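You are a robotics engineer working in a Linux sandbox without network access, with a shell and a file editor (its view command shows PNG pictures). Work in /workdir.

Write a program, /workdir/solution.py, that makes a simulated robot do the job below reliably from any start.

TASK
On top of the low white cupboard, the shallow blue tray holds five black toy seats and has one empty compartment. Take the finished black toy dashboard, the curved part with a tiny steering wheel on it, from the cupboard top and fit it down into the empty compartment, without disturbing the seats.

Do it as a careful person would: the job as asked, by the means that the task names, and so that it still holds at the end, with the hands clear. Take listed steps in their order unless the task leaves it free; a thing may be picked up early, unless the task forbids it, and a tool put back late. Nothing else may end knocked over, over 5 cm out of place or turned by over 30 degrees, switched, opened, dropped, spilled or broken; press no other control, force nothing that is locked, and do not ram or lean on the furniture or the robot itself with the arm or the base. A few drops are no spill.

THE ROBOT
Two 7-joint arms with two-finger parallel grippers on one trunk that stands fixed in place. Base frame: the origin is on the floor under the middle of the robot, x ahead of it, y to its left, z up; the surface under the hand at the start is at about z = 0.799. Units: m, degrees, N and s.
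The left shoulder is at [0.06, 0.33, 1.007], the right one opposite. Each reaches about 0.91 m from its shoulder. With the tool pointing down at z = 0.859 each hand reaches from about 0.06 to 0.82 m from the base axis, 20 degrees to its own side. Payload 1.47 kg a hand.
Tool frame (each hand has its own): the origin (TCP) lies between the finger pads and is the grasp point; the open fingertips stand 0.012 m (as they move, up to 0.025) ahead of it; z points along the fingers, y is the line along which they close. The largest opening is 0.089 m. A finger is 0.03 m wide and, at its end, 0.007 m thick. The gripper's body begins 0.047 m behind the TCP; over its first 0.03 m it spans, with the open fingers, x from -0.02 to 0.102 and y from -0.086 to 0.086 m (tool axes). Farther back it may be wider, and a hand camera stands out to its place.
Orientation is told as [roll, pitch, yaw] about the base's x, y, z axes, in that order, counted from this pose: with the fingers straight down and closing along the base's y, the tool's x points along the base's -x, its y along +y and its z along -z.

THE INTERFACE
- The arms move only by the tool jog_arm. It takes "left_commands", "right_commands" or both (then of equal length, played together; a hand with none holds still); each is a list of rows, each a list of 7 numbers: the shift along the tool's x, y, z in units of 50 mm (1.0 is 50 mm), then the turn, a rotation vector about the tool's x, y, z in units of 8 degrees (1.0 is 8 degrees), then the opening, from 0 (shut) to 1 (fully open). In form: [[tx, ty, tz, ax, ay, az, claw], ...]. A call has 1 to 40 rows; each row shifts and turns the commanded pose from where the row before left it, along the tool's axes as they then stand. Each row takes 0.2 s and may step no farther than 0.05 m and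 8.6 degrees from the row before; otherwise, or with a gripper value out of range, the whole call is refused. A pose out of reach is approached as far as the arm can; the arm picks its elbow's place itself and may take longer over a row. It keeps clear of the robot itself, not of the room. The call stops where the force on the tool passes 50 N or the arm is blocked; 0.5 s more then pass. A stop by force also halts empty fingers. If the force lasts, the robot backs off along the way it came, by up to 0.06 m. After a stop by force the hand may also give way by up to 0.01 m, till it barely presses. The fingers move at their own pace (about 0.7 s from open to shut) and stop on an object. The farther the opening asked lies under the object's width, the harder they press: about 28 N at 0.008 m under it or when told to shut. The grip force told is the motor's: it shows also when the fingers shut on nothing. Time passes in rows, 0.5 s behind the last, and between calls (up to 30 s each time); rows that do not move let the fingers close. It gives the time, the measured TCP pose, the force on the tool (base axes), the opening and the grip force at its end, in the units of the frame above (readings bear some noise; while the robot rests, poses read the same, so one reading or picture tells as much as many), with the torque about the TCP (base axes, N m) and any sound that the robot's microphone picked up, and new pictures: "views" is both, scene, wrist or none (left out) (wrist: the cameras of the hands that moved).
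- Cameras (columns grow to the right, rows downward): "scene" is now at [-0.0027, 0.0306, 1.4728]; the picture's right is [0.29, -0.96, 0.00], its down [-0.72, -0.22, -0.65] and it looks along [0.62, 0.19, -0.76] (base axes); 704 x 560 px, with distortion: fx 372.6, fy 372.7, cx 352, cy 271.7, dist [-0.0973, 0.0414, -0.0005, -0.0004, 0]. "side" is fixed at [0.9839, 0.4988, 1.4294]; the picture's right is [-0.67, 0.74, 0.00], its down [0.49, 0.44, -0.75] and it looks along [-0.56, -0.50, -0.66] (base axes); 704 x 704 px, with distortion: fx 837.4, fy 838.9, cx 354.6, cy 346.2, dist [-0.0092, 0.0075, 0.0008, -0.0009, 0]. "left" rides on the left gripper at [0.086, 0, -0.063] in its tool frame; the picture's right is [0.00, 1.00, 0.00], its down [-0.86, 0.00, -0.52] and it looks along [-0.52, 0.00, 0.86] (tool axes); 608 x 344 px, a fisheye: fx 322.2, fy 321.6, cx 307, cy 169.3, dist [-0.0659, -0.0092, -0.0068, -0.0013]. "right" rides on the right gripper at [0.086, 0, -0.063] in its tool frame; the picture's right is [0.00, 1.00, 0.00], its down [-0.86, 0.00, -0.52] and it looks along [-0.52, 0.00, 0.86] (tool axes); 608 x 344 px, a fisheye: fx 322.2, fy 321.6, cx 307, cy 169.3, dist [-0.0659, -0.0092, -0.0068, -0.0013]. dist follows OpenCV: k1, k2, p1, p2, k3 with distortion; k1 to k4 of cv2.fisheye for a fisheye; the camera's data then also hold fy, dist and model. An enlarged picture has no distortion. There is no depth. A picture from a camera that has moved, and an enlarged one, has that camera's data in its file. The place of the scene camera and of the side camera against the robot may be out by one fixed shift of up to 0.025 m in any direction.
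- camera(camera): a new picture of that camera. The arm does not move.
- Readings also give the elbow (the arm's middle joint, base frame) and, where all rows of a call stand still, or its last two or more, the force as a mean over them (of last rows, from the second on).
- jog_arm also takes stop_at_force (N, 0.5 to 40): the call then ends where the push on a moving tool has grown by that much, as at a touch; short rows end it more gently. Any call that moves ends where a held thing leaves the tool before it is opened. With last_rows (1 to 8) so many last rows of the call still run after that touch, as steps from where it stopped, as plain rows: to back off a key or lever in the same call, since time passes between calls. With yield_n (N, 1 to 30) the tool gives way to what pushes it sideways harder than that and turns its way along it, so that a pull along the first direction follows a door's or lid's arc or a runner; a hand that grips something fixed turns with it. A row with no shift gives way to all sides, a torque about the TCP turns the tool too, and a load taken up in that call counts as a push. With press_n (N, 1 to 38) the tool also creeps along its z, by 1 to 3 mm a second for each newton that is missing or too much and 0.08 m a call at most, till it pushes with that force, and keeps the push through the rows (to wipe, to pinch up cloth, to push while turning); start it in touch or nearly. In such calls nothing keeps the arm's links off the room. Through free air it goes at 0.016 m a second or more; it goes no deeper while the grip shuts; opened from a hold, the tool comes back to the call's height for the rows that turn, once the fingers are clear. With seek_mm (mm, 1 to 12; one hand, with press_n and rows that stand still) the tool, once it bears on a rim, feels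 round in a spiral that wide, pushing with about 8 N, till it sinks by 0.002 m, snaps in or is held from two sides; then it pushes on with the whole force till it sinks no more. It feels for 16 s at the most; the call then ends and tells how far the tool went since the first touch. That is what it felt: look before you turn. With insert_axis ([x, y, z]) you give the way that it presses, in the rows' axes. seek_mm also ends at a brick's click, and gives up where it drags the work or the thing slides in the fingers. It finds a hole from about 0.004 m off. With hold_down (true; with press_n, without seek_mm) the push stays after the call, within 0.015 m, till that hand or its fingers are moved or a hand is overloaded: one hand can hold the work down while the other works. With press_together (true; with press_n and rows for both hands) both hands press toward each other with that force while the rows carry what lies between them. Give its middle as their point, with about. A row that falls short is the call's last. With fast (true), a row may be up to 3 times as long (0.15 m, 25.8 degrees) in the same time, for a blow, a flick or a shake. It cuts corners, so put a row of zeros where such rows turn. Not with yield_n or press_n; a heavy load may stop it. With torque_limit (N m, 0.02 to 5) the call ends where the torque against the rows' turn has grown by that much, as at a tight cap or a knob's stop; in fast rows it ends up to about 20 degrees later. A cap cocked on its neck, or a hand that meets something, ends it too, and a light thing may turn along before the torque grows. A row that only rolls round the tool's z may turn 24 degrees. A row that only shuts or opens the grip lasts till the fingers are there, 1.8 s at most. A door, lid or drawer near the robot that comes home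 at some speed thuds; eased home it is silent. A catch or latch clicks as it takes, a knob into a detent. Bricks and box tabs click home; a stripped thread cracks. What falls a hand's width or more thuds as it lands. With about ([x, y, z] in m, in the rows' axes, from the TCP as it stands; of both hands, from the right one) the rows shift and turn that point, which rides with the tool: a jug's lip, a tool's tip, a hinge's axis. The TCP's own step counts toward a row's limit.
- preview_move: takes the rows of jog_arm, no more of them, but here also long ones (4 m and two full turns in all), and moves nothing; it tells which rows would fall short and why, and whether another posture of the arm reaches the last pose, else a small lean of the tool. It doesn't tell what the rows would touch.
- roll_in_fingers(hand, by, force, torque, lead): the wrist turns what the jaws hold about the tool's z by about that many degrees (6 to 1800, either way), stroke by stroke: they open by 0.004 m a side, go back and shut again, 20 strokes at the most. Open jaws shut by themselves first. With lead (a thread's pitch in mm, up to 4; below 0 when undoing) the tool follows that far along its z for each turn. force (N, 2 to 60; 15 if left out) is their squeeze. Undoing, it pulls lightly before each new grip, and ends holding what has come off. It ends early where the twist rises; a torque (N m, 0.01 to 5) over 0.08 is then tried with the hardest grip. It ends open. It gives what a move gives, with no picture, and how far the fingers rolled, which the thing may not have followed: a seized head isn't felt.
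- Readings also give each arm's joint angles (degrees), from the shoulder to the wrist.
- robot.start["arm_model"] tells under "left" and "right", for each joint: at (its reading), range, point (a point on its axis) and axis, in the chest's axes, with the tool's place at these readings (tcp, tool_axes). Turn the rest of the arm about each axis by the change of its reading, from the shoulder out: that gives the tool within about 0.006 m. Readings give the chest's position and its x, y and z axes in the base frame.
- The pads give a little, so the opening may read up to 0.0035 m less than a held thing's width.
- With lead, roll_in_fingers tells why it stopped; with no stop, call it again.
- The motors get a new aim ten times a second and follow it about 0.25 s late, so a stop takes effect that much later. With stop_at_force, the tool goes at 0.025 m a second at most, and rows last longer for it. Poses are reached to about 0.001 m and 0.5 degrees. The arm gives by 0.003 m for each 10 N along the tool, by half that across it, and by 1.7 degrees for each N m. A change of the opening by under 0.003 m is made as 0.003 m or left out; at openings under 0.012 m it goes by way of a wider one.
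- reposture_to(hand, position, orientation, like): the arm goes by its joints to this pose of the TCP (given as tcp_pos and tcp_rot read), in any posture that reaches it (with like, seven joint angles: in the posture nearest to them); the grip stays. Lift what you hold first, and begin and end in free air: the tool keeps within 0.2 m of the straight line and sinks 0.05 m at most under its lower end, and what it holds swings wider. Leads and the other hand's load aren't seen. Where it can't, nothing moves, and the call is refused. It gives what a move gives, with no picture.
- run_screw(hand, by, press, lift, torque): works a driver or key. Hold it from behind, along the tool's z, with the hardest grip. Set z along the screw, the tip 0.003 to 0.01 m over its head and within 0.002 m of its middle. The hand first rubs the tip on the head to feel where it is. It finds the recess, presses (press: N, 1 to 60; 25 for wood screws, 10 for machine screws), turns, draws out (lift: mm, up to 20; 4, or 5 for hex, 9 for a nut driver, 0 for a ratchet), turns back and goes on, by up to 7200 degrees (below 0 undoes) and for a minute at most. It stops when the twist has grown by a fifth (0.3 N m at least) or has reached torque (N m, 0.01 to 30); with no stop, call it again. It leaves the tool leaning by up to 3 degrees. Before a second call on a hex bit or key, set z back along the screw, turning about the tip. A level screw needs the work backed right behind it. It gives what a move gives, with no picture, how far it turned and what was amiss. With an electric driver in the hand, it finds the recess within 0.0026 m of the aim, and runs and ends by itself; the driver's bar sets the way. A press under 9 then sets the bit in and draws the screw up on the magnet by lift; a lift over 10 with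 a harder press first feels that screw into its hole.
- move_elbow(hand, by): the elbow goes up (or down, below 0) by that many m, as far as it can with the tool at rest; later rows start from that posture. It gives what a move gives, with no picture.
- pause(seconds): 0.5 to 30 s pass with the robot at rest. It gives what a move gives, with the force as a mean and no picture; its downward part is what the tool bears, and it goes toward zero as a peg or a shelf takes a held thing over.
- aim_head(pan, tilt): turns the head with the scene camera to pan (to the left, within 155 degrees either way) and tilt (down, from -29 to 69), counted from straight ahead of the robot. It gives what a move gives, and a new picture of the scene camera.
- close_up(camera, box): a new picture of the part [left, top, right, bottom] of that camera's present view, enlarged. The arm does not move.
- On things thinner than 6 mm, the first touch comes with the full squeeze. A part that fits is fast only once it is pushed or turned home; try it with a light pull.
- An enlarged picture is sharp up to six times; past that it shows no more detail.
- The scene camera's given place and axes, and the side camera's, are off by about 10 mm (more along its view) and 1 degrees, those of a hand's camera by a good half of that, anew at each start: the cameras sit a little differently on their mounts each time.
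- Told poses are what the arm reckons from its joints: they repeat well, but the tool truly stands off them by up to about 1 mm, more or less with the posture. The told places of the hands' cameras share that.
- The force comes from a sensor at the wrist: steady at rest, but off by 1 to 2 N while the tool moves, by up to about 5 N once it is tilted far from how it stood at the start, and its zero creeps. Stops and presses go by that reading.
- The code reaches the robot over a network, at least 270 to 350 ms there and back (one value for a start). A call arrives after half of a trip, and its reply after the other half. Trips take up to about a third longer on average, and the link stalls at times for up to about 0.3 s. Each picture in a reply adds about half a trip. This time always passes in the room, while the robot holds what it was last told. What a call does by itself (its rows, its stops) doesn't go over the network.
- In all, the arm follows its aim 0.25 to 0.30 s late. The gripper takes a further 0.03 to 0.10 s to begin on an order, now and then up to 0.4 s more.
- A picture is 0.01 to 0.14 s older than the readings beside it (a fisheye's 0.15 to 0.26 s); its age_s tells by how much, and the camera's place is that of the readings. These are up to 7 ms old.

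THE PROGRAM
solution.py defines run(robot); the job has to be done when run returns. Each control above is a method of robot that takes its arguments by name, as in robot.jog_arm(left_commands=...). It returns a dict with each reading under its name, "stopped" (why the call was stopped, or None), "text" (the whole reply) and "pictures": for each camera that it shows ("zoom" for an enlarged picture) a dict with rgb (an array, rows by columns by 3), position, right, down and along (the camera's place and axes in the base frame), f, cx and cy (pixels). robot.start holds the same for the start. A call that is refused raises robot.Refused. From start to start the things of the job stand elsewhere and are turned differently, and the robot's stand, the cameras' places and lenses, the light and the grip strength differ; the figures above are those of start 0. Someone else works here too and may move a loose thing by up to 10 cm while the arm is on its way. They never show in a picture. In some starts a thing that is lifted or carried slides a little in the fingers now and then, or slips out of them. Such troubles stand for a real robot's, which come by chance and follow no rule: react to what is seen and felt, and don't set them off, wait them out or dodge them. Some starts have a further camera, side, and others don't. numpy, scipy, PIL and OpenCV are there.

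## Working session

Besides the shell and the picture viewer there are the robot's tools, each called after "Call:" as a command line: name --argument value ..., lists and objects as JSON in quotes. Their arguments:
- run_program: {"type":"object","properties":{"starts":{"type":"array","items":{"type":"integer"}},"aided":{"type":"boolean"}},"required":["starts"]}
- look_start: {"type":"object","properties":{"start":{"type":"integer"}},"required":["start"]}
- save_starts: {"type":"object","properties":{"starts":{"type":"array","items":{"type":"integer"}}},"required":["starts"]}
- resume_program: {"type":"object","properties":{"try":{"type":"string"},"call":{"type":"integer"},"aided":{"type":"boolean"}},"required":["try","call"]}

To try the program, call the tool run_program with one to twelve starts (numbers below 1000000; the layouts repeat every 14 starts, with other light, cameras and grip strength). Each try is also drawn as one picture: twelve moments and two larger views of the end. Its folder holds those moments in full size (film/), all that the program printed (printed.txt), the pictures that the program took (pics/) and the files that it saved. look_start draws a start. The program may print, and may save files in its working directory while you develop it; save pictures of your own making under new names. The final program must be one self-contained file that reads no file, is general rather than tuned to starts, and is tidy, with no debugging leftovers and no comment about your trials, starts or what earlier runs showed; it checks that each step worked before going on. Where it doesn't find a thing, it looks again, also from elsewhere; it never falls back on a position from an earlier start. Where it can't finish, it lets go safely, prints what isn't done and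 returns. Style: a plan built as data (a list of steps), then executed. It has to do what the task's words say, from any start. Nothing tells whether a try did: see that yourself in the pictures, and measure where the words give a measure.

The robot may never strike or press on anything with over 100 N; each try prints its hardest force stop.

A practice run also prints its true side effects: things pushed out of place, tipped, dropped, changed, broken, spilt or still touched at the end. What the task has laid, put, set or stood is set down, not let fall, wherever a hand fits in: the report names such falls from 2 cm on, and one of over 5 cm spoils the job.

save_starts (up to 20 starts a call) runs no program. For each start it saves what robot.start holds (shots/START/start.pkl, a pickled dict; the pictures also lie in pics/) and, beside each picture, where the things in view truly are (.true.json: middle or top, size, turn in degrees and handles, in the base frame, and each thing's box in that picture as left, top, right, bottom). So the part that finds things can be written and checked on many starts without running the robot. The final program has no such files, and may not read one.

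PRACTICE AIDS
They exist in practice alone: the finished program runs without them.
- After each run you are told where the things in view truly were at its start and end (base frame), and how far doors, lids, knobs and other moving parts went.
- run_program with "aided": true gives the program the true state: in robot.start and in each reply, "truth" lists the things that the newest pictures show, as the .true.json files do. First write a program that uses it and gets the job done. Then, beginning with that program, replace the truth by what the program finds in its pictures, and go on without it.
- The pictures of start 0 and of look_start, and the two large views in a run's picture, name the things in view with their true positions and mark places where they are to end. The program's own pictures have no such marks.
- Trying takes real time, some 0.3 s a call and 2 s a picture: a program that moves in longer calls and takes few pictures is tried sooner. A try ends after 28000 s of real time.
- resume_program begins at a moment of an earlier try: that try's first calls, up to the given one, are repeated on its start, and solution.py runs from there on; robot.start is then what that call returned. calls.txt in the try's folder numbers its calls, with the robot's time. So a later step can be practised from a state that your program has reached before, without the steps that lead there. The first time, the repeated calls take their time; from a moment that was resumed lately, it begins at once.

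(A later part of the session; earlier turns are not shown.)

View /workdir/viz/all_scene.png

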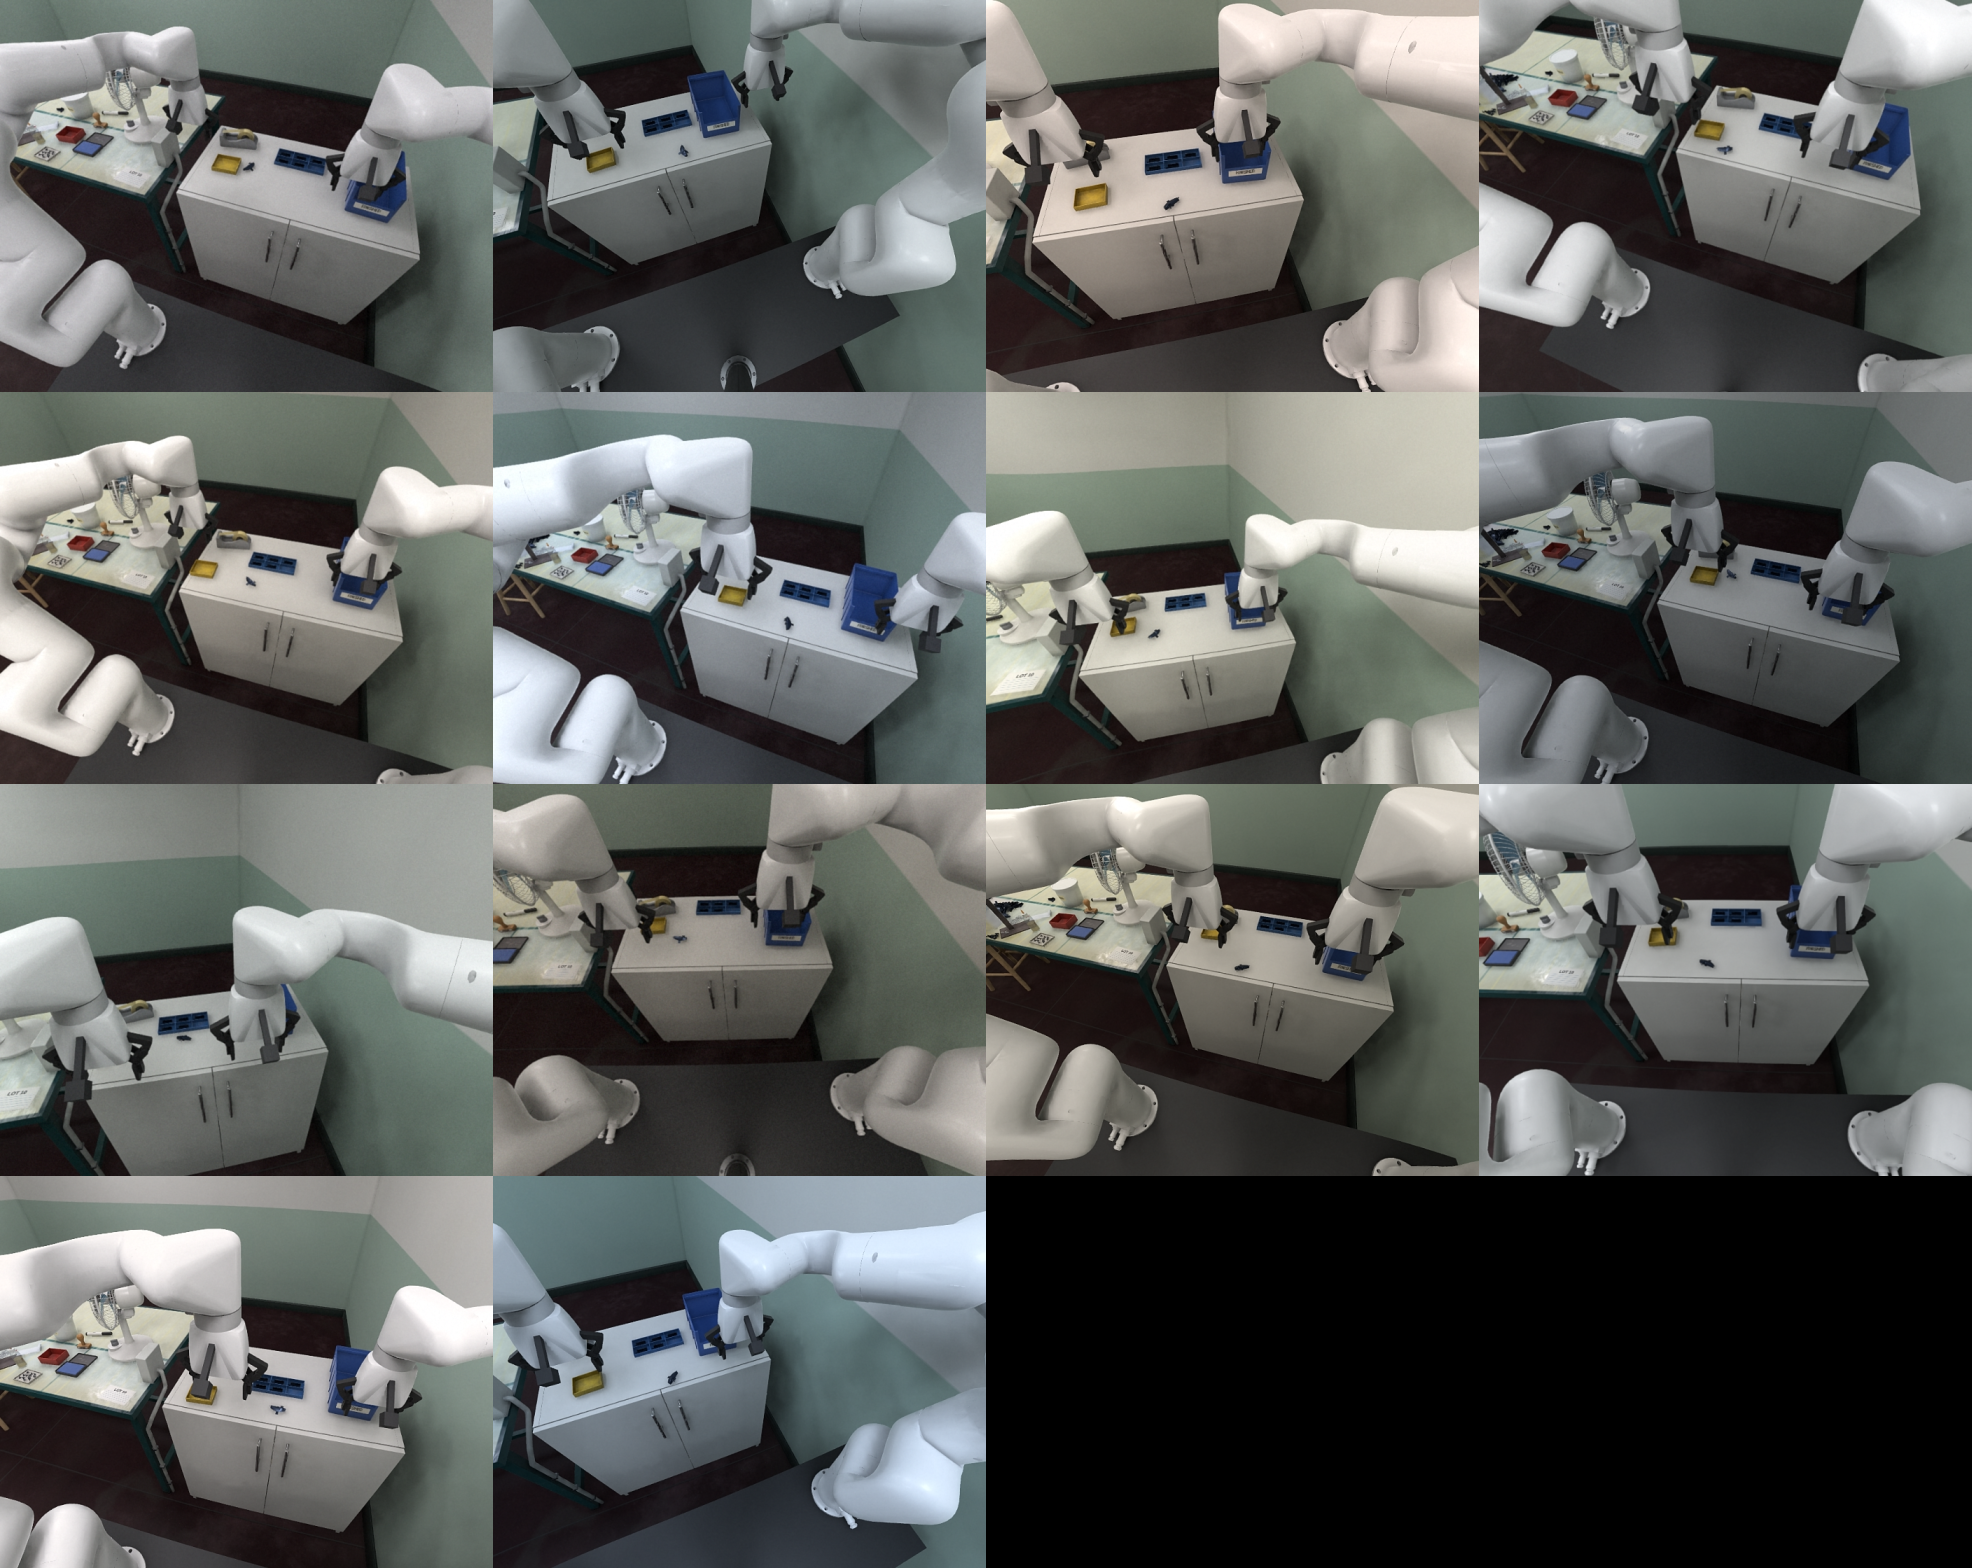

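View /workdir/viz/all_side.png

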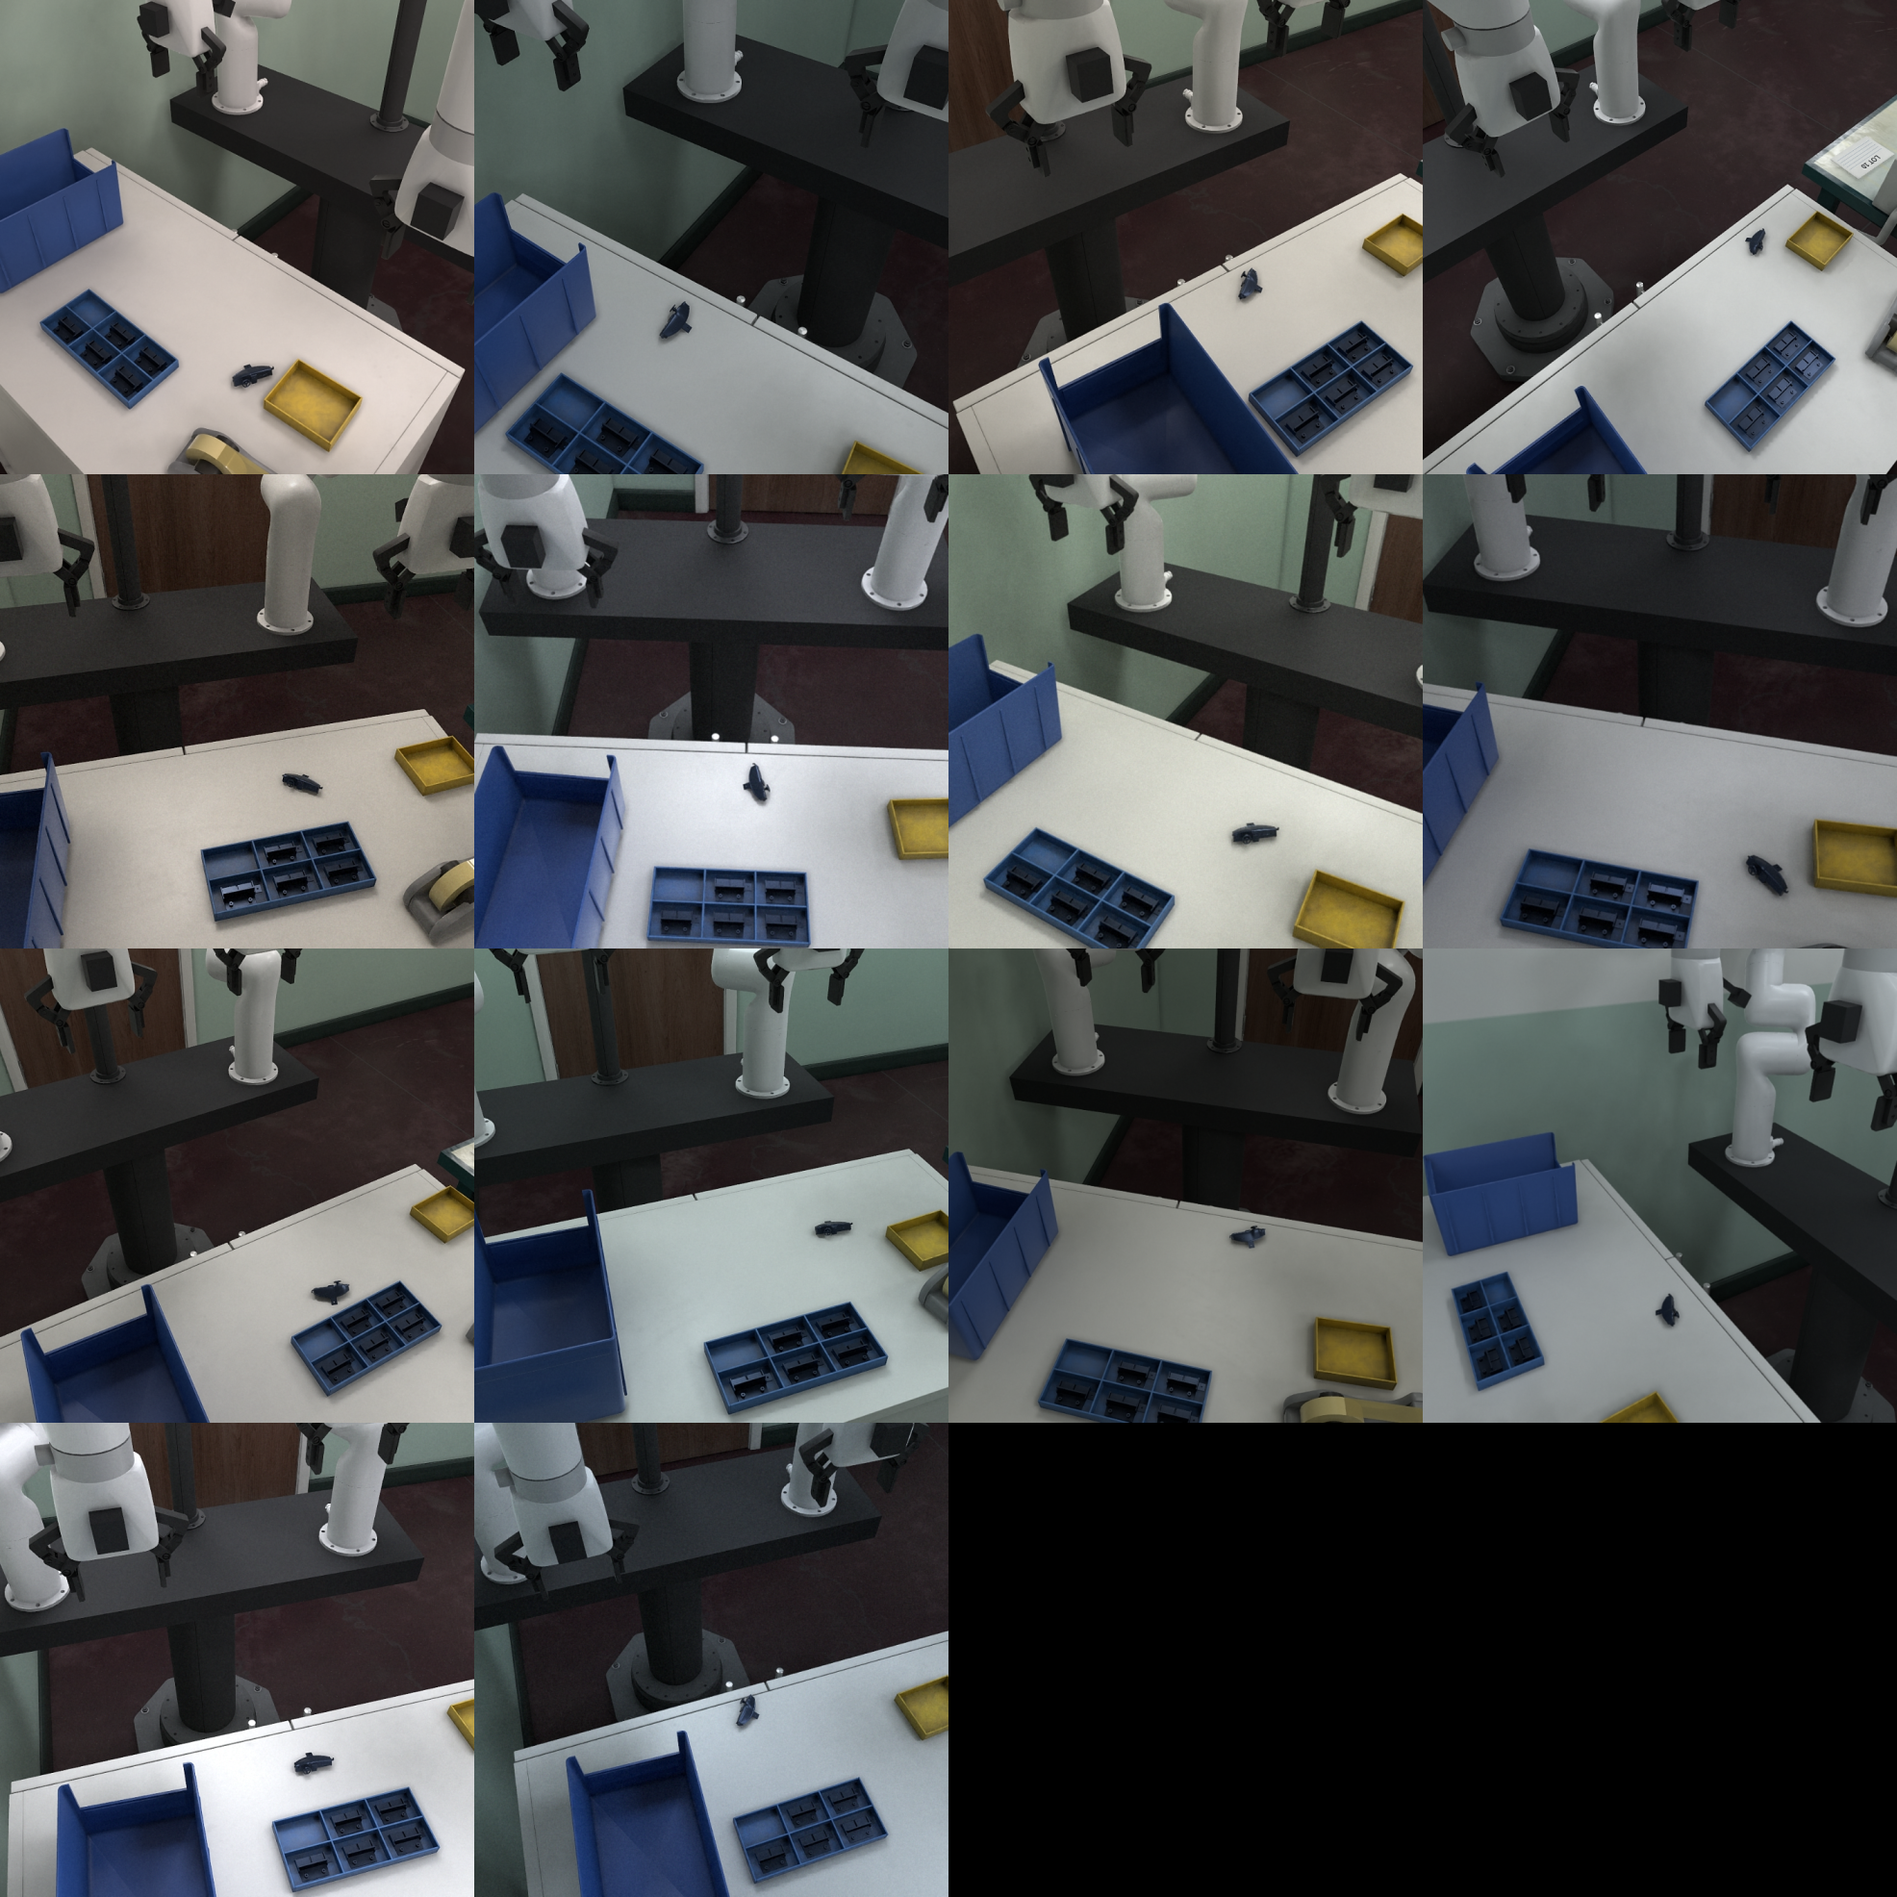

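```bash
cd /workdir; mkdir -p dev; cat > dev/base.py <<'EOF'
import numpy as np, cv2, pickle, json
from scipy.spatial.transform import Rotation as Rot
R0=np.diag([-1.,1,-1])
def rpy2R(r): return Rot.from_euler('xyz',r,degrees=True).as_matrix()@R0
def R2rpy(R): return Rot.from_matrix(R@R0).as_euler('xyz',degrees=True)
def pose(s,h): return np.array(s[h+'_tcp_pos']),rpy2R(s[h+'_tcp_rot'])
def rows(p0,Ra,p1,Rb,claw,step=0.045,turn=8.0):
    rv=Rot.from_matrix(Ra.T@Rb).as_rotvec()
    n=int(max(1,np.ceil(np.linalg.norm(p1-p0)/step),np.ceil(np.degrees(np.linalg.norm(rv))/turn)))
    out=[];R=Ra
    for i in range(n):
        t=R.T@(p1-p0)/n/0.05
        out.append([*map(float,t),*map(float,np.degrees(rv)/n/8),float(claw)])
        R=R@Rot.from_rotvec(rv/n).as_matrix()
    return out
class Arm:
    def __init__(s,robot): s.r=robot; s.s=robot.start; s.claw={'left':1,'right':1}; s.log=[]
    def go(s,h,p,R,claw=None,views='none',step=0.045,**kw):
        if claw is not None: s.claw[h]=claw
        p0,Ra=pose(s.s,h)
        r=rows(p0,Ra,np.array(p,float),R,s.claw[h],step)
        r+= [[0,0,0,0,0,0,s.claw[h]]]
        while r:
            s.s=s.r.jog_arm(**{h+'_commands':r[:40]},views=views,**kw); r=r[40:]
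        q,Q=pose(s.s,h)
        print('go',h,np.round(p,4),np.round(R2rpy(R),1),'err',np.round((q-p)*1000,1),round(np.degrees(Rot.from_matrix(Q.T@R).magnitude()),2),s.s['stopped'],s.s[h+'_joint angles'],s.s[h+'_force'],s.s[h+'_gripper_width'])
        return s.s
def project(pic,P):
    P=np.atleast_2d(P)-pic['position']
    c=np.stack([P@pic['right'],P@pic['down'],P@pic['along']],1)
    x=c[:,:2]/c[:,2:]
    r=np.linalg.norm(x,axis=1,keepdims=True)+1e-12
    m=pic.get('model')
    if m=='fisheye':
        k=pic['dist'];t=np.arctan(r)
        x=x/r*t*(1+k[0]*t**2+k[1]*t**4+k[2]*t**6+k[3]*t**8)
    elif m=='radial':
        k=pic['dist'];x=x*(1+k[0]*r**2+k[1]*r**4)
    return x*[pic['f'],pic.get('fy',pic['f'])]+[pic['cx'],pic['cy']]
EOF
cat dev/base.py > solution.py; cat >> solution.py <<'EOF'
def run(robot):
    a=Arm(robot)
    T={t['name']:t for t in robot.start['truth']} if isinstance(robot.start['truth'],list) else None
    print(type(robot.start['truth']), str(robot.start['truth'])[:600])
    d=np.array(T['finished toy dashboard']['centre']); yaw=T['finished toy dashboard']['yaw']
    shots=[]
    def zoom(cam,P,half):
        pic=a.s['pictures'][cam] if cam in a.s.get('pictures',{}) else robot.start['pictures'][cam]
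        u,v=project(pic,P)[0]
        z=robot.close_up(camera=cam,box=[int(u-half),int(v-half),int(u+half),int(v+half)])
        print(z['text'][:300], {k:v for k,v in z['pictures']['zoom'].items() if k!='rgb'}, z['pictures']['zoom']['rgb'].shape)
        shots.append((z['pictures']['zoom'],pose(a.s,'left')))
    zoom('side',d,58)
    a.go('right',[0.35,-0.35,1.1],rpy2R([0,0,0]))
    a.go('left',[d[0],d[1],1.0],rpy2R([0,0,0]))
    for y in [0,-45,-90,-135,-180,-225,-270]:
        a.go('left',d+[0,0,0.08],rpy2R([0,0,y]),views='wrist')
        zoom('left',d,75)
    pickle.dump(shots,open('shots.pkl','wb'))
EOF
```

```text
(no output)
```

Call:
run_program --starts '[4]' --aided true

```text
start 4: the program ran to its end; ended at 24 s after 17 calls; force stops 0; side effects: none; picture: runs/002_start4/film.png
truly, at the start (base frame, m): finished toy dashboard middle [0.584, 0.19, 0.804], turned 52.0 degrees; front right cell of the blue packing tray top [0.689, 0.064, 0.802], turned -90.0 degrees; yellow weighing dish middle [0.6, 0.386, 0.81], turned -86.0 degrees; toy rear seat middle [0.69, 0.192, 0.809], turned -90.0 degrees; parts bin middle [0.69, -0.2, 0.862], turned -93.0 degrees; tape dispenser middle [0.79, 0.32, 0.836], turned -80.0 degrees; toy rear seat middle [0.731, 0.192, 0.809], turned -90.0 degrees; toy rear seat middle [0.69, 0.13, 0.809], turned -90.0 degrees; blue packing tray middle [0.71, 0.126, 0.808], turned -90.0 degrees; toy rear seat middle [0.731, 0.13, 0.809], turned -90.0 degrees; lot card middle [0.51, 0.66, 0.761], turned -94.0 degrees; toy rear seat middle [0.731, 0.068, 0.809], turned -90.0 degrees; fume fan cord middle [0.735, 0.649, 0.768]
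truly, at the end (base frame, m): finished toy dashboard middle [0.584, 0.19, 0.804], turned 52.0 degrees; front right cell of the blue packing tray top [0.689, 0.064, 0.802], turned -90.0 degrees; toy rear seat middle [0.69, 0.192, 0.809], turned -90.0 degrees; toy rear seat middle [0.69, 0.13, 0.809], turned -90.0 degrees; blue packing tray middle [0.71, 0.126, 0.808], turned -90.0 degrees; toy rear seat middle [0.731, 0.192, 0.809], turned -90.0 degrees; toy rear seat middle [0.731, 0.13, 0.809], turned -90.0 degrees; toy rear seat middle [0.731, 0.068, 0.809], turned -90.0 degrees; yellow weighing dish middle [0.6, 0.386, 0.81], turned -86.0 degrees; tape dispenser middle [0.79, 0.32, 0.836], turned -80.0 degrees; parts bin middle [0.69, -0.2, 0.862], turned -93.0 degrees
y([0.5236, 0.2509, 0.9459]), 'right': array([ 7.108e-01,  7.033e-01, -5.000e-04]), 'down': array([ 0.6005, -0.6065,  0.5211]), 'along': array([ 0.3662, -0.3707, -0.8535]), 'f': 1246.2, 'cx': 303.8, 'cy': 309.4, 'age_s': 0.228} (608, 608, 3)
go left [0.584 0.19  0.884] [  0.   0. -90.] err [-0.9 -0.8 -1.2] 36.1 None [136.5, -88.6, -73.5, 101.2, -85.1, 105.5, -175.3] [-0.3, -0.2, -0.5] 0.0888
3.87 times; it has an f, cx and cy of its own {'position': array([0.533 , 0.2597, 0.9456]), 'right': array([8.085e-01, 5.885e-01, 2.000e-04]), 'down': array([ 0.5023, -0.6904,  0.5207]), 'along': array([ 0.3066, -0.4208, -0.8538]), 'f': 1246.2, 'cx': 299.6, 'cy': 309.4, 'age_s': 0.229} (608, 608, 3)
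go left [0.584 0.19  0.884] [   0.    0. -135.] err [-0.5 -0.5 -1.1] 81.1 None [136.6, -88.4, -73.6, 101.1, -85.1, 105.6, -175.2] [-0.1, -0.1, 0.0] 0.0888
3.87 times; it has an f, cx and cy of its own {'position': array([0.5331, 0.2597, 0.9456]), 'right': array([8.084e-01, 5.886e-01, 4.000e-04]), 'down': array([ 0.5023, -0.6904,  0.5207]), 'along': array([ 0.3068, -0.4207, -0.8537]), 'f': 1246.2, 'cx': 303.8, 'cy': 305.0, 'age_s': 0.231} (608, 608, 3)
go left [0.584 0.19  0.884] [   0.    0. -180.] err [-0.5 -0.5 -1.1] 126.1 None [136.6, -88.4, -73.6, 101.1, -85.1, 105.6, -175.2] [-0.2, 0.0, 0.1] 0.0888
3.87 times; it has an f, cx and cy of its own {'position': array([0.5331, 0.2597, 0.9456]), 'right': array([8.084e-01, 5.886e-01, 4.000e-04]), 'down': array([ 0.5023, -0.6904,  0.5207]), 'along': array([ 0.3068, -0.4207, -0.8537]), 'f': 1246.2, 'cx': 303.8, 'cy': 305.0, 'age_s': 0.243} (608, 608, 3)
go left [0.584 0.19  0.884] [  0.   0. 135.] err [-0.5 -0.5 -1.1] 171.1 None [136.6, -88.4, -73.6, 101.1, -85.1, 105.6, -175.2] [-0.1, -0.2, 0.2] 0.0888
3.87 times; it has an f, cx and cy of its own {'position': array([0.533 , 0.2597, 0.9456]), 'right': array([8.084e-01, 5.886e-01, 4.000e-04]), 'down': array([ 0.5023, -0.6904,  0.5207]), 'along': array([ 0.3068, -0.4207, -0.8537]), 'f': 1246.2, 'cx': 303.8, 'cy': 305.0, 'age_s': 0.218} (608, 608, 3)
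go left [0.584 0.19  0.884] [ 0.  0. 90.] err [-0.8 -0.8  0.6] 0.14 None [135.7, -83.8, -76.8, 101.0, -81.3, 101.8, -31.9] [0.0, -0.3, 0.0] 0.0888
3.87 times; it has an f, cx and cy of its own {'position': array([0.5837, 0.1036, 0.9478]), 'right': array([-1.    ,  0.004 , -0.0019]), 'down': array([0.0024, 0.8553, 0.5182]), 'along': array([ 0.0037,  0.5182, -0.8553]), 'f': 1246.2, 'cx': 303.8, 'cy': 309.4, 'age_s': 0.221} (608, 608, 3)
```

```bash
cd /workdir; ls runs/002_start4 runs/002_start4/*/; cat runs/002_start4/calls.txt; grep '^go' runs/002_start4/printed.txt; head -c 1500 runs/002_start4/printed.txt; python3 -c "
import pickle,cv2,numpy as np
s=pickle.load(open('runs/002_start4/shots.pkl','rb'))
ims=[cv2.resize(p['rgb'][:,:,::-1],(608,608)) for p,_ in s]
ims=[((i/255.)**0.55*255).astype('uint8') for i in ims]
cv2.imwrite('viz/a.png',np.vstack([np.hstack(ims[:2]),np.hstack([ims[2],ims[7]])]))
"
```

```text
runs/002_start4:
calls.txt
film
film.png
pics
printed.txt
shots.pkl
solution.py

runs/002_start4/film/:
00_0s.png
01_0s.png
02_6s.png
03_6s.png
04_12s.png
05_12s.png
06_17s.png
07_17s.png
08_23s.png
09_23s.png
10_24s.png
11_24s.png

runs/002_start4/pics/:
000_left.json
000_left.png
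000_right.json
000_right.png
000_scene.json
000_scene.png
000_side.json
000_side.png
001_zoom.json
001_zoom.png
004_left.json
004_left.png
006_zoom.json
006_zoom.png
007_left.json
007_left.png
008_zoom.json
008_zoom.png
009_left.json
009_left.png
011_zoom.json
011_zoom.png
012_left.json
012_left.png
013_zoom.json
013_zoom.png
014_left.json
014_left.png
015_zoom.json
015_zoom.png
016_left.json
016_left.png
018_zoom.json
018_zoom.png
019_left.json
019_left.png
021_zoom.json
021_zoom.png
1 0.2 s close_up
2 1.9 s jog_arm
3 3.8 s jog_arm
4 6.3 s jog_arm
5 6.8 s close_up
6 10.1 s jog_arm
7 10.6 s close_up
8 12.1 s jog_arm
9 12.6 s close_up
10 13.9 s jog_arm
11 14.4 s close_up
12 15.7 s jog_arm
13 16.1 s close_up
14 17.4 s jog_arm
15 17.9 s close_up
16 22.8 s jog_arm
17 23.3 s close_up
go right [ 0.35 -0.35  1.1 ] [0. 0. 0.] err [ 65.6 154.3 -43.4] 0.17 stopped in row 4 (right hand): the arm was blocked (forearm on something outside); the commanded pose is now the measured one [42.5, -20.4, -18.3, 121.4, -6.4, 78.2, -153.4] [0.0, 0.1, -0.2] 0.0888
go left [0.584 0.19  1.   ] [0. 0. 0.] err [-0.9  0.   0.2] 0.14 None [135.5, -35.9, -100.8, 93.4, -35.7, 81.1, -141.2] [-0.1, -0.2, -0.3] 0.0888
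go left [0.584 0.19  0.884] [0. 0. 0.] err [1.  1.1 1.1] 0.14 None [137.4, -42.1, -108.6, 104.0, -43.6, 67.3, -136.6] [-0.1, 0.1, -0.1] 0.0888
go left [0.584 0.19  0.884] [  0.   0. -45.] err [-0.1 -1.1 -1. ] 0.36 None [133.9, -53.8, -98.6, 103.2, -55.6, 75.3, -175.5] [0.1, -0.2, -0.1] 0.0888
go left [0.584 0.19  0.884] [  0.   0. -90.] err [-0.9 -0.8 -1.2] 36.1 None [136.5, -88.6, -73.5, 101.2, -85.1, 105.5, -175.3] [-0.3, -0.2, -0.5] 0.0888
go left [0.584 0.19  0.884] [   0.    0. -135.] err [-0.5 -0.5 -1.1] 81.1 None [136.6, -88.4, -73.6, 101.1, -85.1, 105.6, -175.2] [-0.1, -0.1, 0.0] 0.0888
go left [0.584 0.19  0.884] [   0.    0. -180.] err [-0.5 -0.5 -1.1] 126.1 None [136.6, -88.4, -73.6, 101.1, -85.1, 105.6, -175.2] [-0.2, 0.0, 0.1] 0.0888
go left [0.584 0.19  0.884] [  0.   0. 135.] err [-0.5 -0.5 -1.1] 171.1 None [136.6, -88.4, -73.6, 101.1, -85.1, 105.6, -175.2] [-0.1, -0.2, 0.2] 0.0888
go left [0.584 0.19  0.884] [ 0.  0. 90.] err [-0.8 -0.8  0.6] 0.14 None [135.7, -83.8, -76.8, 101.0, -81.3, 101.8, -31.9] [0.0, -0.3, 0.0] 0.0888
<class 'list'> [{'name': 'finished toy dashboard', 'centre': [0.584, 0.19, 0.804], 'size': [0.055, 0.016, 0.033], 'yaw': 52.0, 'tilt': 66, 'foot_top_z': [0.79, 0.818]}, {'name': 'front right cell of the blue packing tray', 'top': [0.689, 0.064, 0.802], 'size': [0.06, 0.039], 'yaw': -90.0}, {'name': 'yellow weighing dish', 'centre': [0.6, 0.386, 0.81], 'size': [0.094, 0.076, 0.02], 'yaw': -86.0, 'tilt': 0, 'foot_top_z': [0.8, 0.82]}, {'name': 'toy rear seat', 'centre': [0.69, 0.192, 0.809], 'size': [0.046, 0.027, 0.014], 'yaw': -90.0, 'tilt': 0, 'foot_top_z': [0.802, 0.816]}, {'name': 'parts bin', 'centre': [
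6.06 times; it has an f, cx and cy of its own {'position': array([ 1.0465, -0.0192,  1.3622]), 'right': array([0.2238, 0.9746, 0.    ]), 'down': array([ 0.624 , -0.1433, -0.7682]), 'along': array([-0.7487,  0.1719, -0.6402]), 'f': 4731.2, 'cx': -287.5, 'cy': -349.1, 'age_s': 0.088} (704, 704, 3)
go right [ 0.35 -0.35  1.1 ] [0. 0. 0.] err [ 65.6 154.3 -43.4] 0.17 stopped in row 4 (right hand): the arm was blocked (forearm on something outside); the commanded pose is now the measured one [42.5, -20.4, -18.3, 121.4, -6.4, 78.2, -153.4] [0.0, 0.1, -0.2] 0.0888
go left [0.584 0.19  1.   ] [0. 0. 0.] err [-0.9  0.   0.2] 0.14 None [135.5, -35.9, -100.8, 93.4, -35.7, 81.1, -141.2] [-0.1, -0.2, -0.3] 0.0888
go left [0.584 0.19  0.884] [0. 0. 0.] err [1.  1.1 1.1] 0.14 None [137.4, -42.1, -108.6, 104.0, -43.6, 67.3, -136.6] [-0.1, 0.1, -0.1] 0.0888
3.86 times; it has an f, cx and
```

View /workdir/viz/a.png

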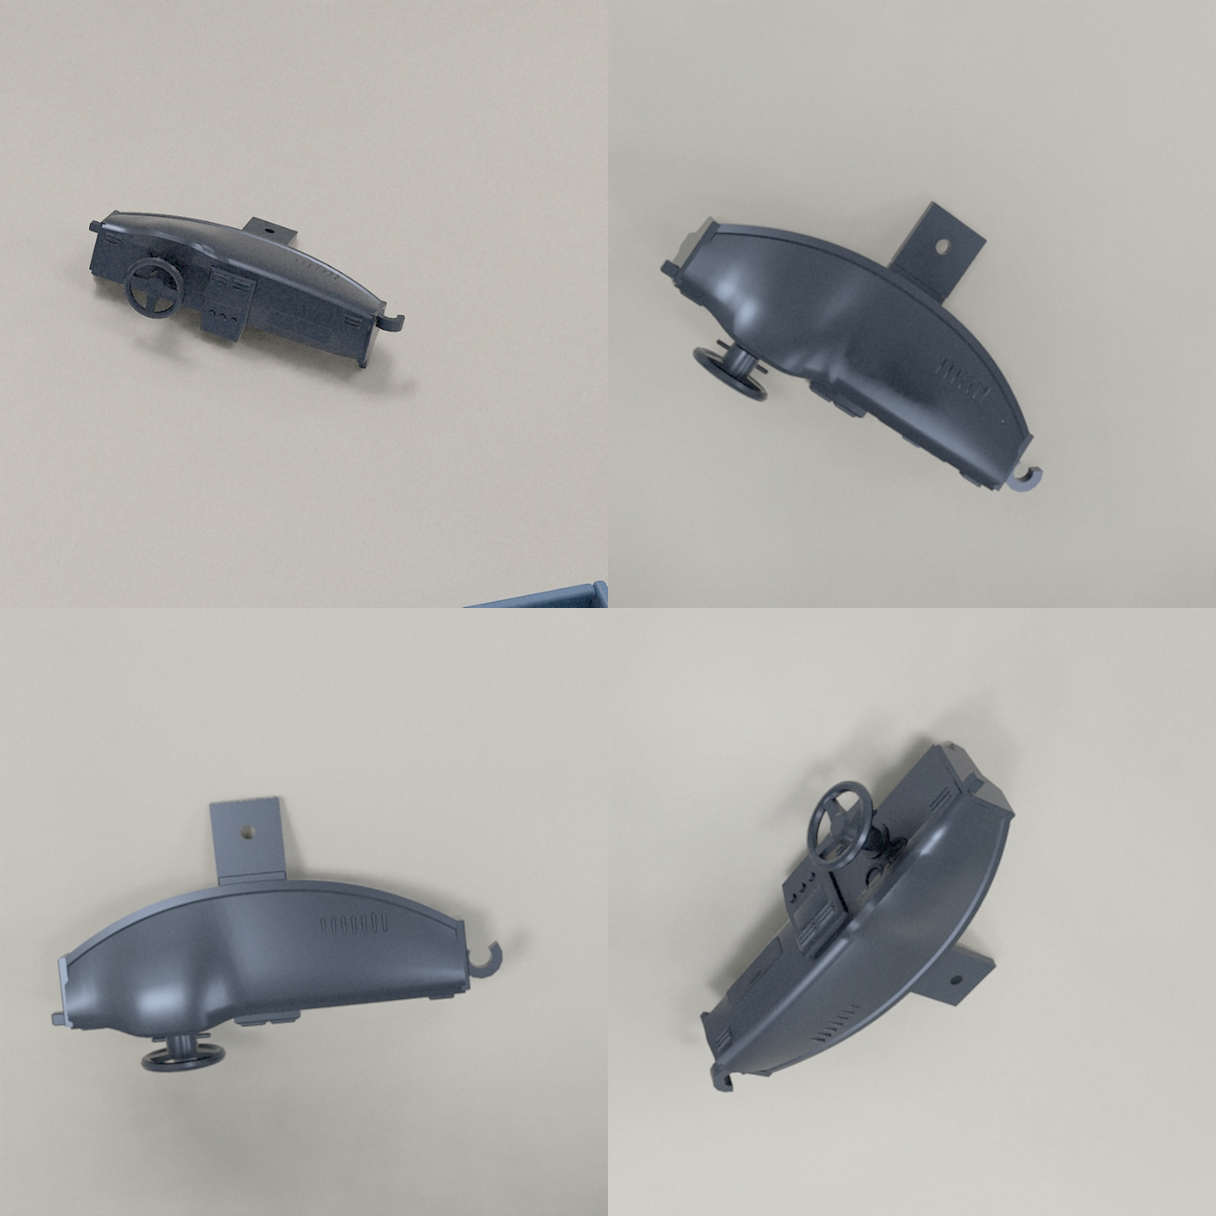

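View /workdir/runs/002_start4/film.png

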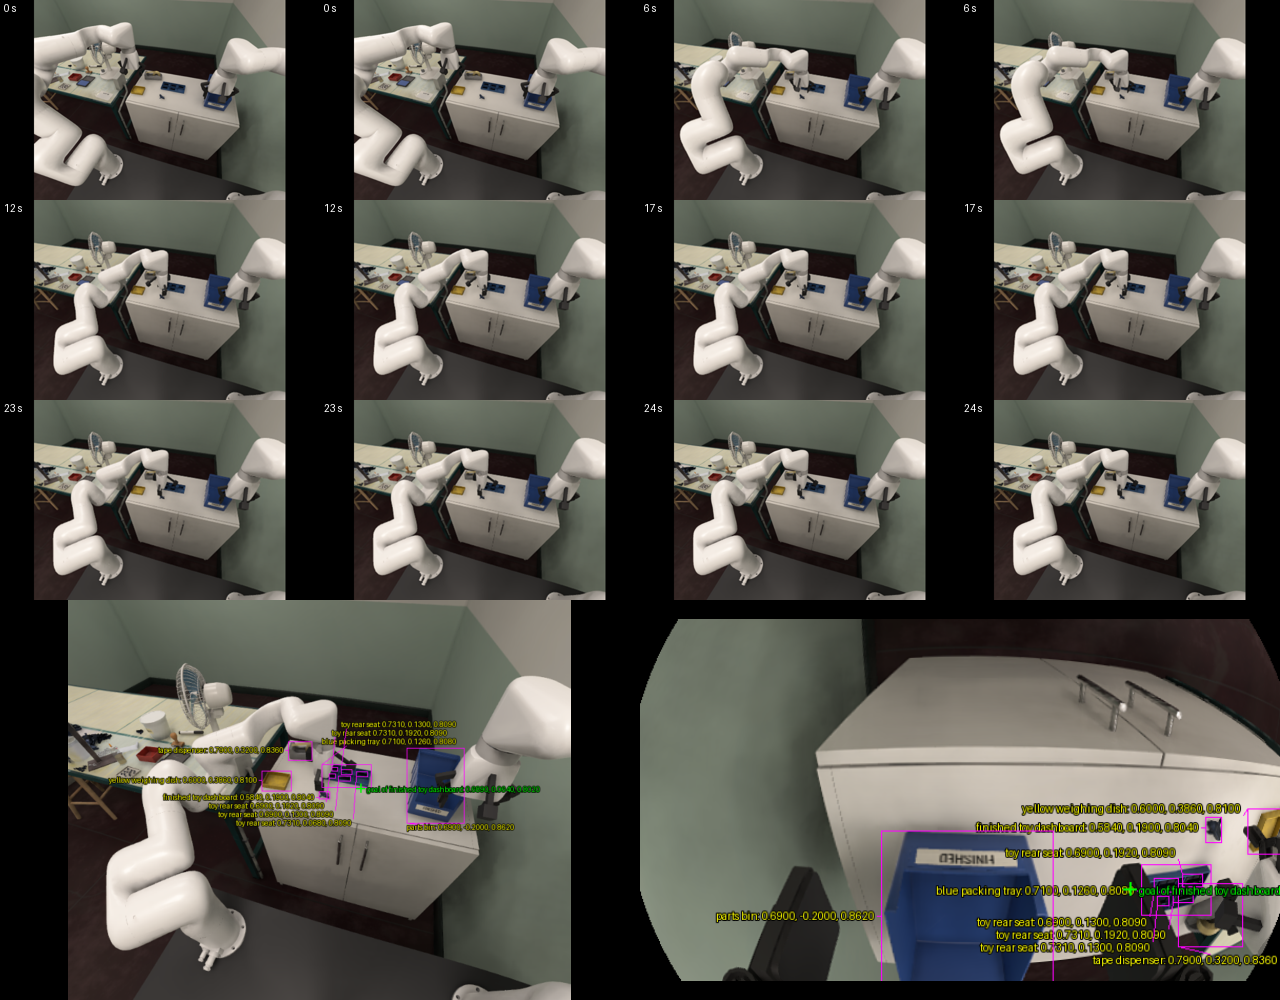

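```bash
cd /workdir; cat dev/base.py > solution.py; cat >> solution.py <<'EOF'
def run(robot):
    a=Arm(robot)
    T={t['name']:t for t in robot.start['truth']}
    d=np.array(T['finished toy dashboard']['centre']); yaw=T['finished toy dashboard']['yaw']
    tr=np.array(T['blue packing tray']['centre'])
    shots=[]
    def zoom(cam,P,half,tag):
        pic=a.s['pictures'][cam] if cam in a.s.get('pictures',{}) else robot.start['pictures'][cam]
        u,v=project(pic,P)[0]
        H,W=pic['rgb'].shape[:2]
        u=np.clip(u,half,W-half);v=np.clip(v,half,H-half)
        z=robot.close_up(camera=cam,box=[int(u-half),int(v-half),int(u+half),int(v+half)])
        shots.append(dict(tag=tag,zoom=z['pictures']['zoom'],full=pic,pose=pose(a.s,'left'),j=a.s['left_joint angles'],w=a.s['left_gripper_width']))
    a.go('left',[d[0],d[1],1.0],rpy2R([0,0,0]))
    def view(P,y,pitch,dist):
        R=Rot.from_euler('z',y,degrees=True).as_matrix()@rpy2R([0,pitch,0])
        cam=np.array([0.086,0,-0.063]); al=np.array([-0.5175,0,0.8557])
        return P-R@(cam+al*dist),R
    for y,pitch,dist in [(-30,0,.16),(0,31,.16),(0,-30,.2),(52,0,.16),(52,-42,.2),(95,0,.16),(142,0,.16),(142,-42,.2),(142,31,.16),(190,0,.16),(232,0,.16),(232,-42,.2),(280,0,.16),(280,-35,.2)]:
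        p,R=view(d,y,pitch,dist)
        p0,Ra=pose(a.s,'left')
        a.go('left',(p+p0)/2+[0,0,0.04],Ra@Rot.from_rotvec(Rot.from_matrix(Ra.T@R).as_rotvec()/2).as_matrix())
        a.go('left',p,R,views='wrist')
        zoom('left',d,65,'dash')
    a.go('left',[0.6,0.15,0.98],rpy2R([0,0,200]))
    for y,pitch,dist in [(200,10,.22),(180,31,.2),(90,0,.22),(0,0,.22),(0,-15,.22),(-25,0,.22)]:
        p,R=view(tr,y,pitch,dist)
        a.go('left',p,R,views='wrist')
        zoom('left',tr,170,'tray')
    a.go('left',[0.6,0.15,1.0],rpy2R([0,0,0]))
    side=robot.start['pictures']['side']
    P=np.array([0.66,0.07,1.0])
    for y,claw in [(-10,1),(-10,.65),(-10,.25),(80,.25),(80,1)]:
        a.go('left',P,rpy2R([0,-35,-10])@Rot.from_euler('z',-(y+10),degrees=True).as_matrix(),claw=claw)
        a.go('left',P,rpy2R([0,-35,-10])@Rot.from_euler('z',-(y+10),degrees=True).as_matrix(),claw=claw,views='both')
        print(a.s['pictures'].keys())
        if 'side' not in a.s['pictures']: a.s['pictures']['side']=robot.camera(camera='side')['pictures']['side']
        zoom('side',P+[-0.03,0,0.04],170,'grip')
        zoom('left',P,170,'fing')
    pickle.dump(shots,open('shots.pkl','wb'))
EOF
```

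```text
(no output)
```

Call:
run_program --starts '[4]' --aided true

```text
start 4: the program ran to its end; ended at 112 s after 82 calls; force stops 0; side effects: none; picture: runs/003_start4/film.png
truly, at the start (base frame, m): finished toy dashboard middle [0.584, 0.19, 0.804], turned 52.0 degrees; front right cell of the blue packing tray top [0.689, 0.064, 0.802], turned -90.0 degrees; yellow weighing dish middle [0.6, 0.386, 0.81], turned -86.0 degrees; toy rear seat middle [0.69, 0.192, 0.809], turned -90.0 degrees; parts bin middle [0.69, -0.2, 0.862], turned -93.0 degrees; tape dispenser middle [0.79, 0.32, 0.836], turned -80.0 degrees; toy rear seat middle [0.731, 0.192, 0.809], turned -90.0 degrees; toy rear seat middle [0.69, 0.13, 0.809], turned -90.0 degrees; blue packing tray middle [0.71, 0.126, 0.808], turned -90.0 degrees; toy rear seat middle [0.731, 0.13, 0.809], turned -90.0 degrees; lot card middle [0.51, 0.66, 0.761], turned -94.0 degrees; toy rear seat middle [0.731, 0.068, 0.809], turned -90.0 degrees; fume fan cord middle [0.735, 0.649, 0.768]
truly, at the end (base frame, m): finished toy dashboard middle [0.584, 0.19, 0.804], turned 52.0 degrees; front right cell of the blue packing tray top [0.689, 0.064, 0.802], turned -90.0 degrees; toy rear seat middle [0.69, 0.13, 0.809], turned -90.0 degrees; toy rear seat middle [0.731, 0.068, 0.809], turned -90.0 degrees; blue packing tray middle [0.71, 0.126, 0.808], turned -90.0 degrees; toy rear seat middle [0.731, 0.13, 0.809], turned -90.0 degrees; toy rear seat middle [0.69, 0.192, 0.809], turned -90.0 degrees; toy rear seat middle [0.731, 0.192, 0.809], turned -90.0 degrees; parts bin middle [0.69, -0.2, 0.862], turned -93.0 degrees; tape dispenser middle [0.79, 0.32, 0.836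], turned -80.0 degrees; yellow weighing dish middle [0.6, 0.386, 0.81], turned -86.0 degrees
truly, parts that move: left supply cupboard door turns from 0 (shut) to 108 (open) degrees: 0 at the start, 0 to 0 on the way, 0 at the end
.9097] [  0.  31. 180.] err [-0.1 -0.9 -0. ] 0.1 None [138.7, -72.2, -87.6, 105.7, -100.9, 74.8, 68.8] [-0.4, 0.0, -0.8] 0.0888
go left [0.71   0.0982 0.9333] [ 0.  0. 90.] err [-0.9  0.9 -0.8] 1.16 None [175.4, -73.0, -90.9, 42.4, -77.3, 101.3, -50.0] [0.1, 0.0, -0.1] 0.0888
go left [0.6821 0.126  0.9333] [0. 0. 0.] err [-0.4  0.   0.9] 0.14 None [162.3, -73.1, -86.0, 61.4, -76.9, 101.4, -134.2] [0.1, -0.2, 0.1] 0.0888
go left [0.6507 0.126  0.9218] [  0. -15.   0.] err [ 0.3  0.3 -0.2] 0.35 None [144.6, -73.8, -83.0, 94.1, -86.6, 88.2, -120.0] [0.0, -0.2, -0.7] 0.0888
go left [0.6848 0.1378 0.9333] [  0.   0. -25.] err [ 0.2 -0.2  0. ] 0.52 None [161.2, -73.5, -85.4, 61.2, -77.0, 101.7, -160.6] [-0.2, -0.4, -0.2] 0.0888
go left [0.6  0.15 1.  ] [0. 0. 0.] err [-0.8 -0.7 -0.3] 0.3 None [146.6, -67.7, -76.4, 82.9, -69.0, 105.2, -125.1] [-0.1, -0.4, -0.1] 0.0888
go left [0.66 0.07 1.  ] [  0. -35. -10.] err [ 1.2  0.6 -0.3] 0.57 None [143.5, -69.2, -79.8, 101.4, -97.5, 77.3, -119.8] [0.0, -0.6, -0.7] 0.0888
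go left [0.66 0.07 1.  ] [  0. -35. -10.] err [-1.1 -0.1  0.9] 0.27 None [142.9, -69.5, -79.4, 102.1, -97.5, 76.7, -119.9] [-0.2, -0.2, -0.6] 0.0888
dict_keys(['scene', 'left'])
go left [0.66 0.07 1.  ] [  0. -35. -10.] err [ 0.4 -0.3 -0.6] 0.27 None [143.1, -69.5, -79.7, 101.8, -97.6, 76.6, -120.0] [0.0, -0.2, -0.5] 0.058
go left [0.66 0.07 1.  ] [  0. -35. -10.] err [ 0.1  0.7 -0.4] 0.27 None [143.2, -69.2, -79.7, 101.7, -97.4, 76.9, -120.2] [-0.3, -0.5, -0.5] 0.058
dict_keys(['scene', 'left'])
go left [0.66 0.07 1.  ] [  0. -35. -10.] err [ 0.4 -0.3  0.7] 0.27 None [143.4, -69.2, -79.7, 101.5, -97.3, 77.0, -120.3] [-0.2, -0.4, -0.5] 0.022
go left [0.66 0.07 1.  ] [  0. -35. -10.] err [ 0.1 -0.5 -0.5] 0.27 None [143.0, -69.4, -79.7, 101.9, -97.6, 76.5, -119.9] [-0.4, -0.5, -0.6] 0.022
dict_keys(['scene', 'left'])
go left [0.66 0.07 1.  ] [-35.   0.  80.] err [ 0.  -0.6 -0.3] 0.37 None [144.0, -72.8, -77.3, 102.0, -100.7, 80.3, -30.2] [-0.3, -0.7, -0.7] 0.022
go left [0.66 0.07 1.  ] [-35.   0.  80.] err [-0.3  0.2 -0.4] 0.44 None [143.6, -73.1, -77.1, 102.1, -100.3, 79.9, -30.7] [-0.1, -0.4, -0.8] 0.022
dict_keys(['scene', 'left'])
go left [0.66 0.07 1.  ] [-35.   0.  80.] err [ 0.   0.2 -0.1] 0.33 None [143.5, -72.9, -77.2, 102.4, -100.6, 79.8, -30.3] [-0.2, -0.4, -0.9] 0.0888
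go left [0.66 0.07 1.  ] [-35.   0.  80.] err [ 0.  -0.4  1. ] 0.44 None [144.3, -73.4, -76.7, 101.6, -100.7, 81.2, -30.5] [0.1, -0.3, -0.9] 0.0888
dict_keys(['scene', 'left'])
```

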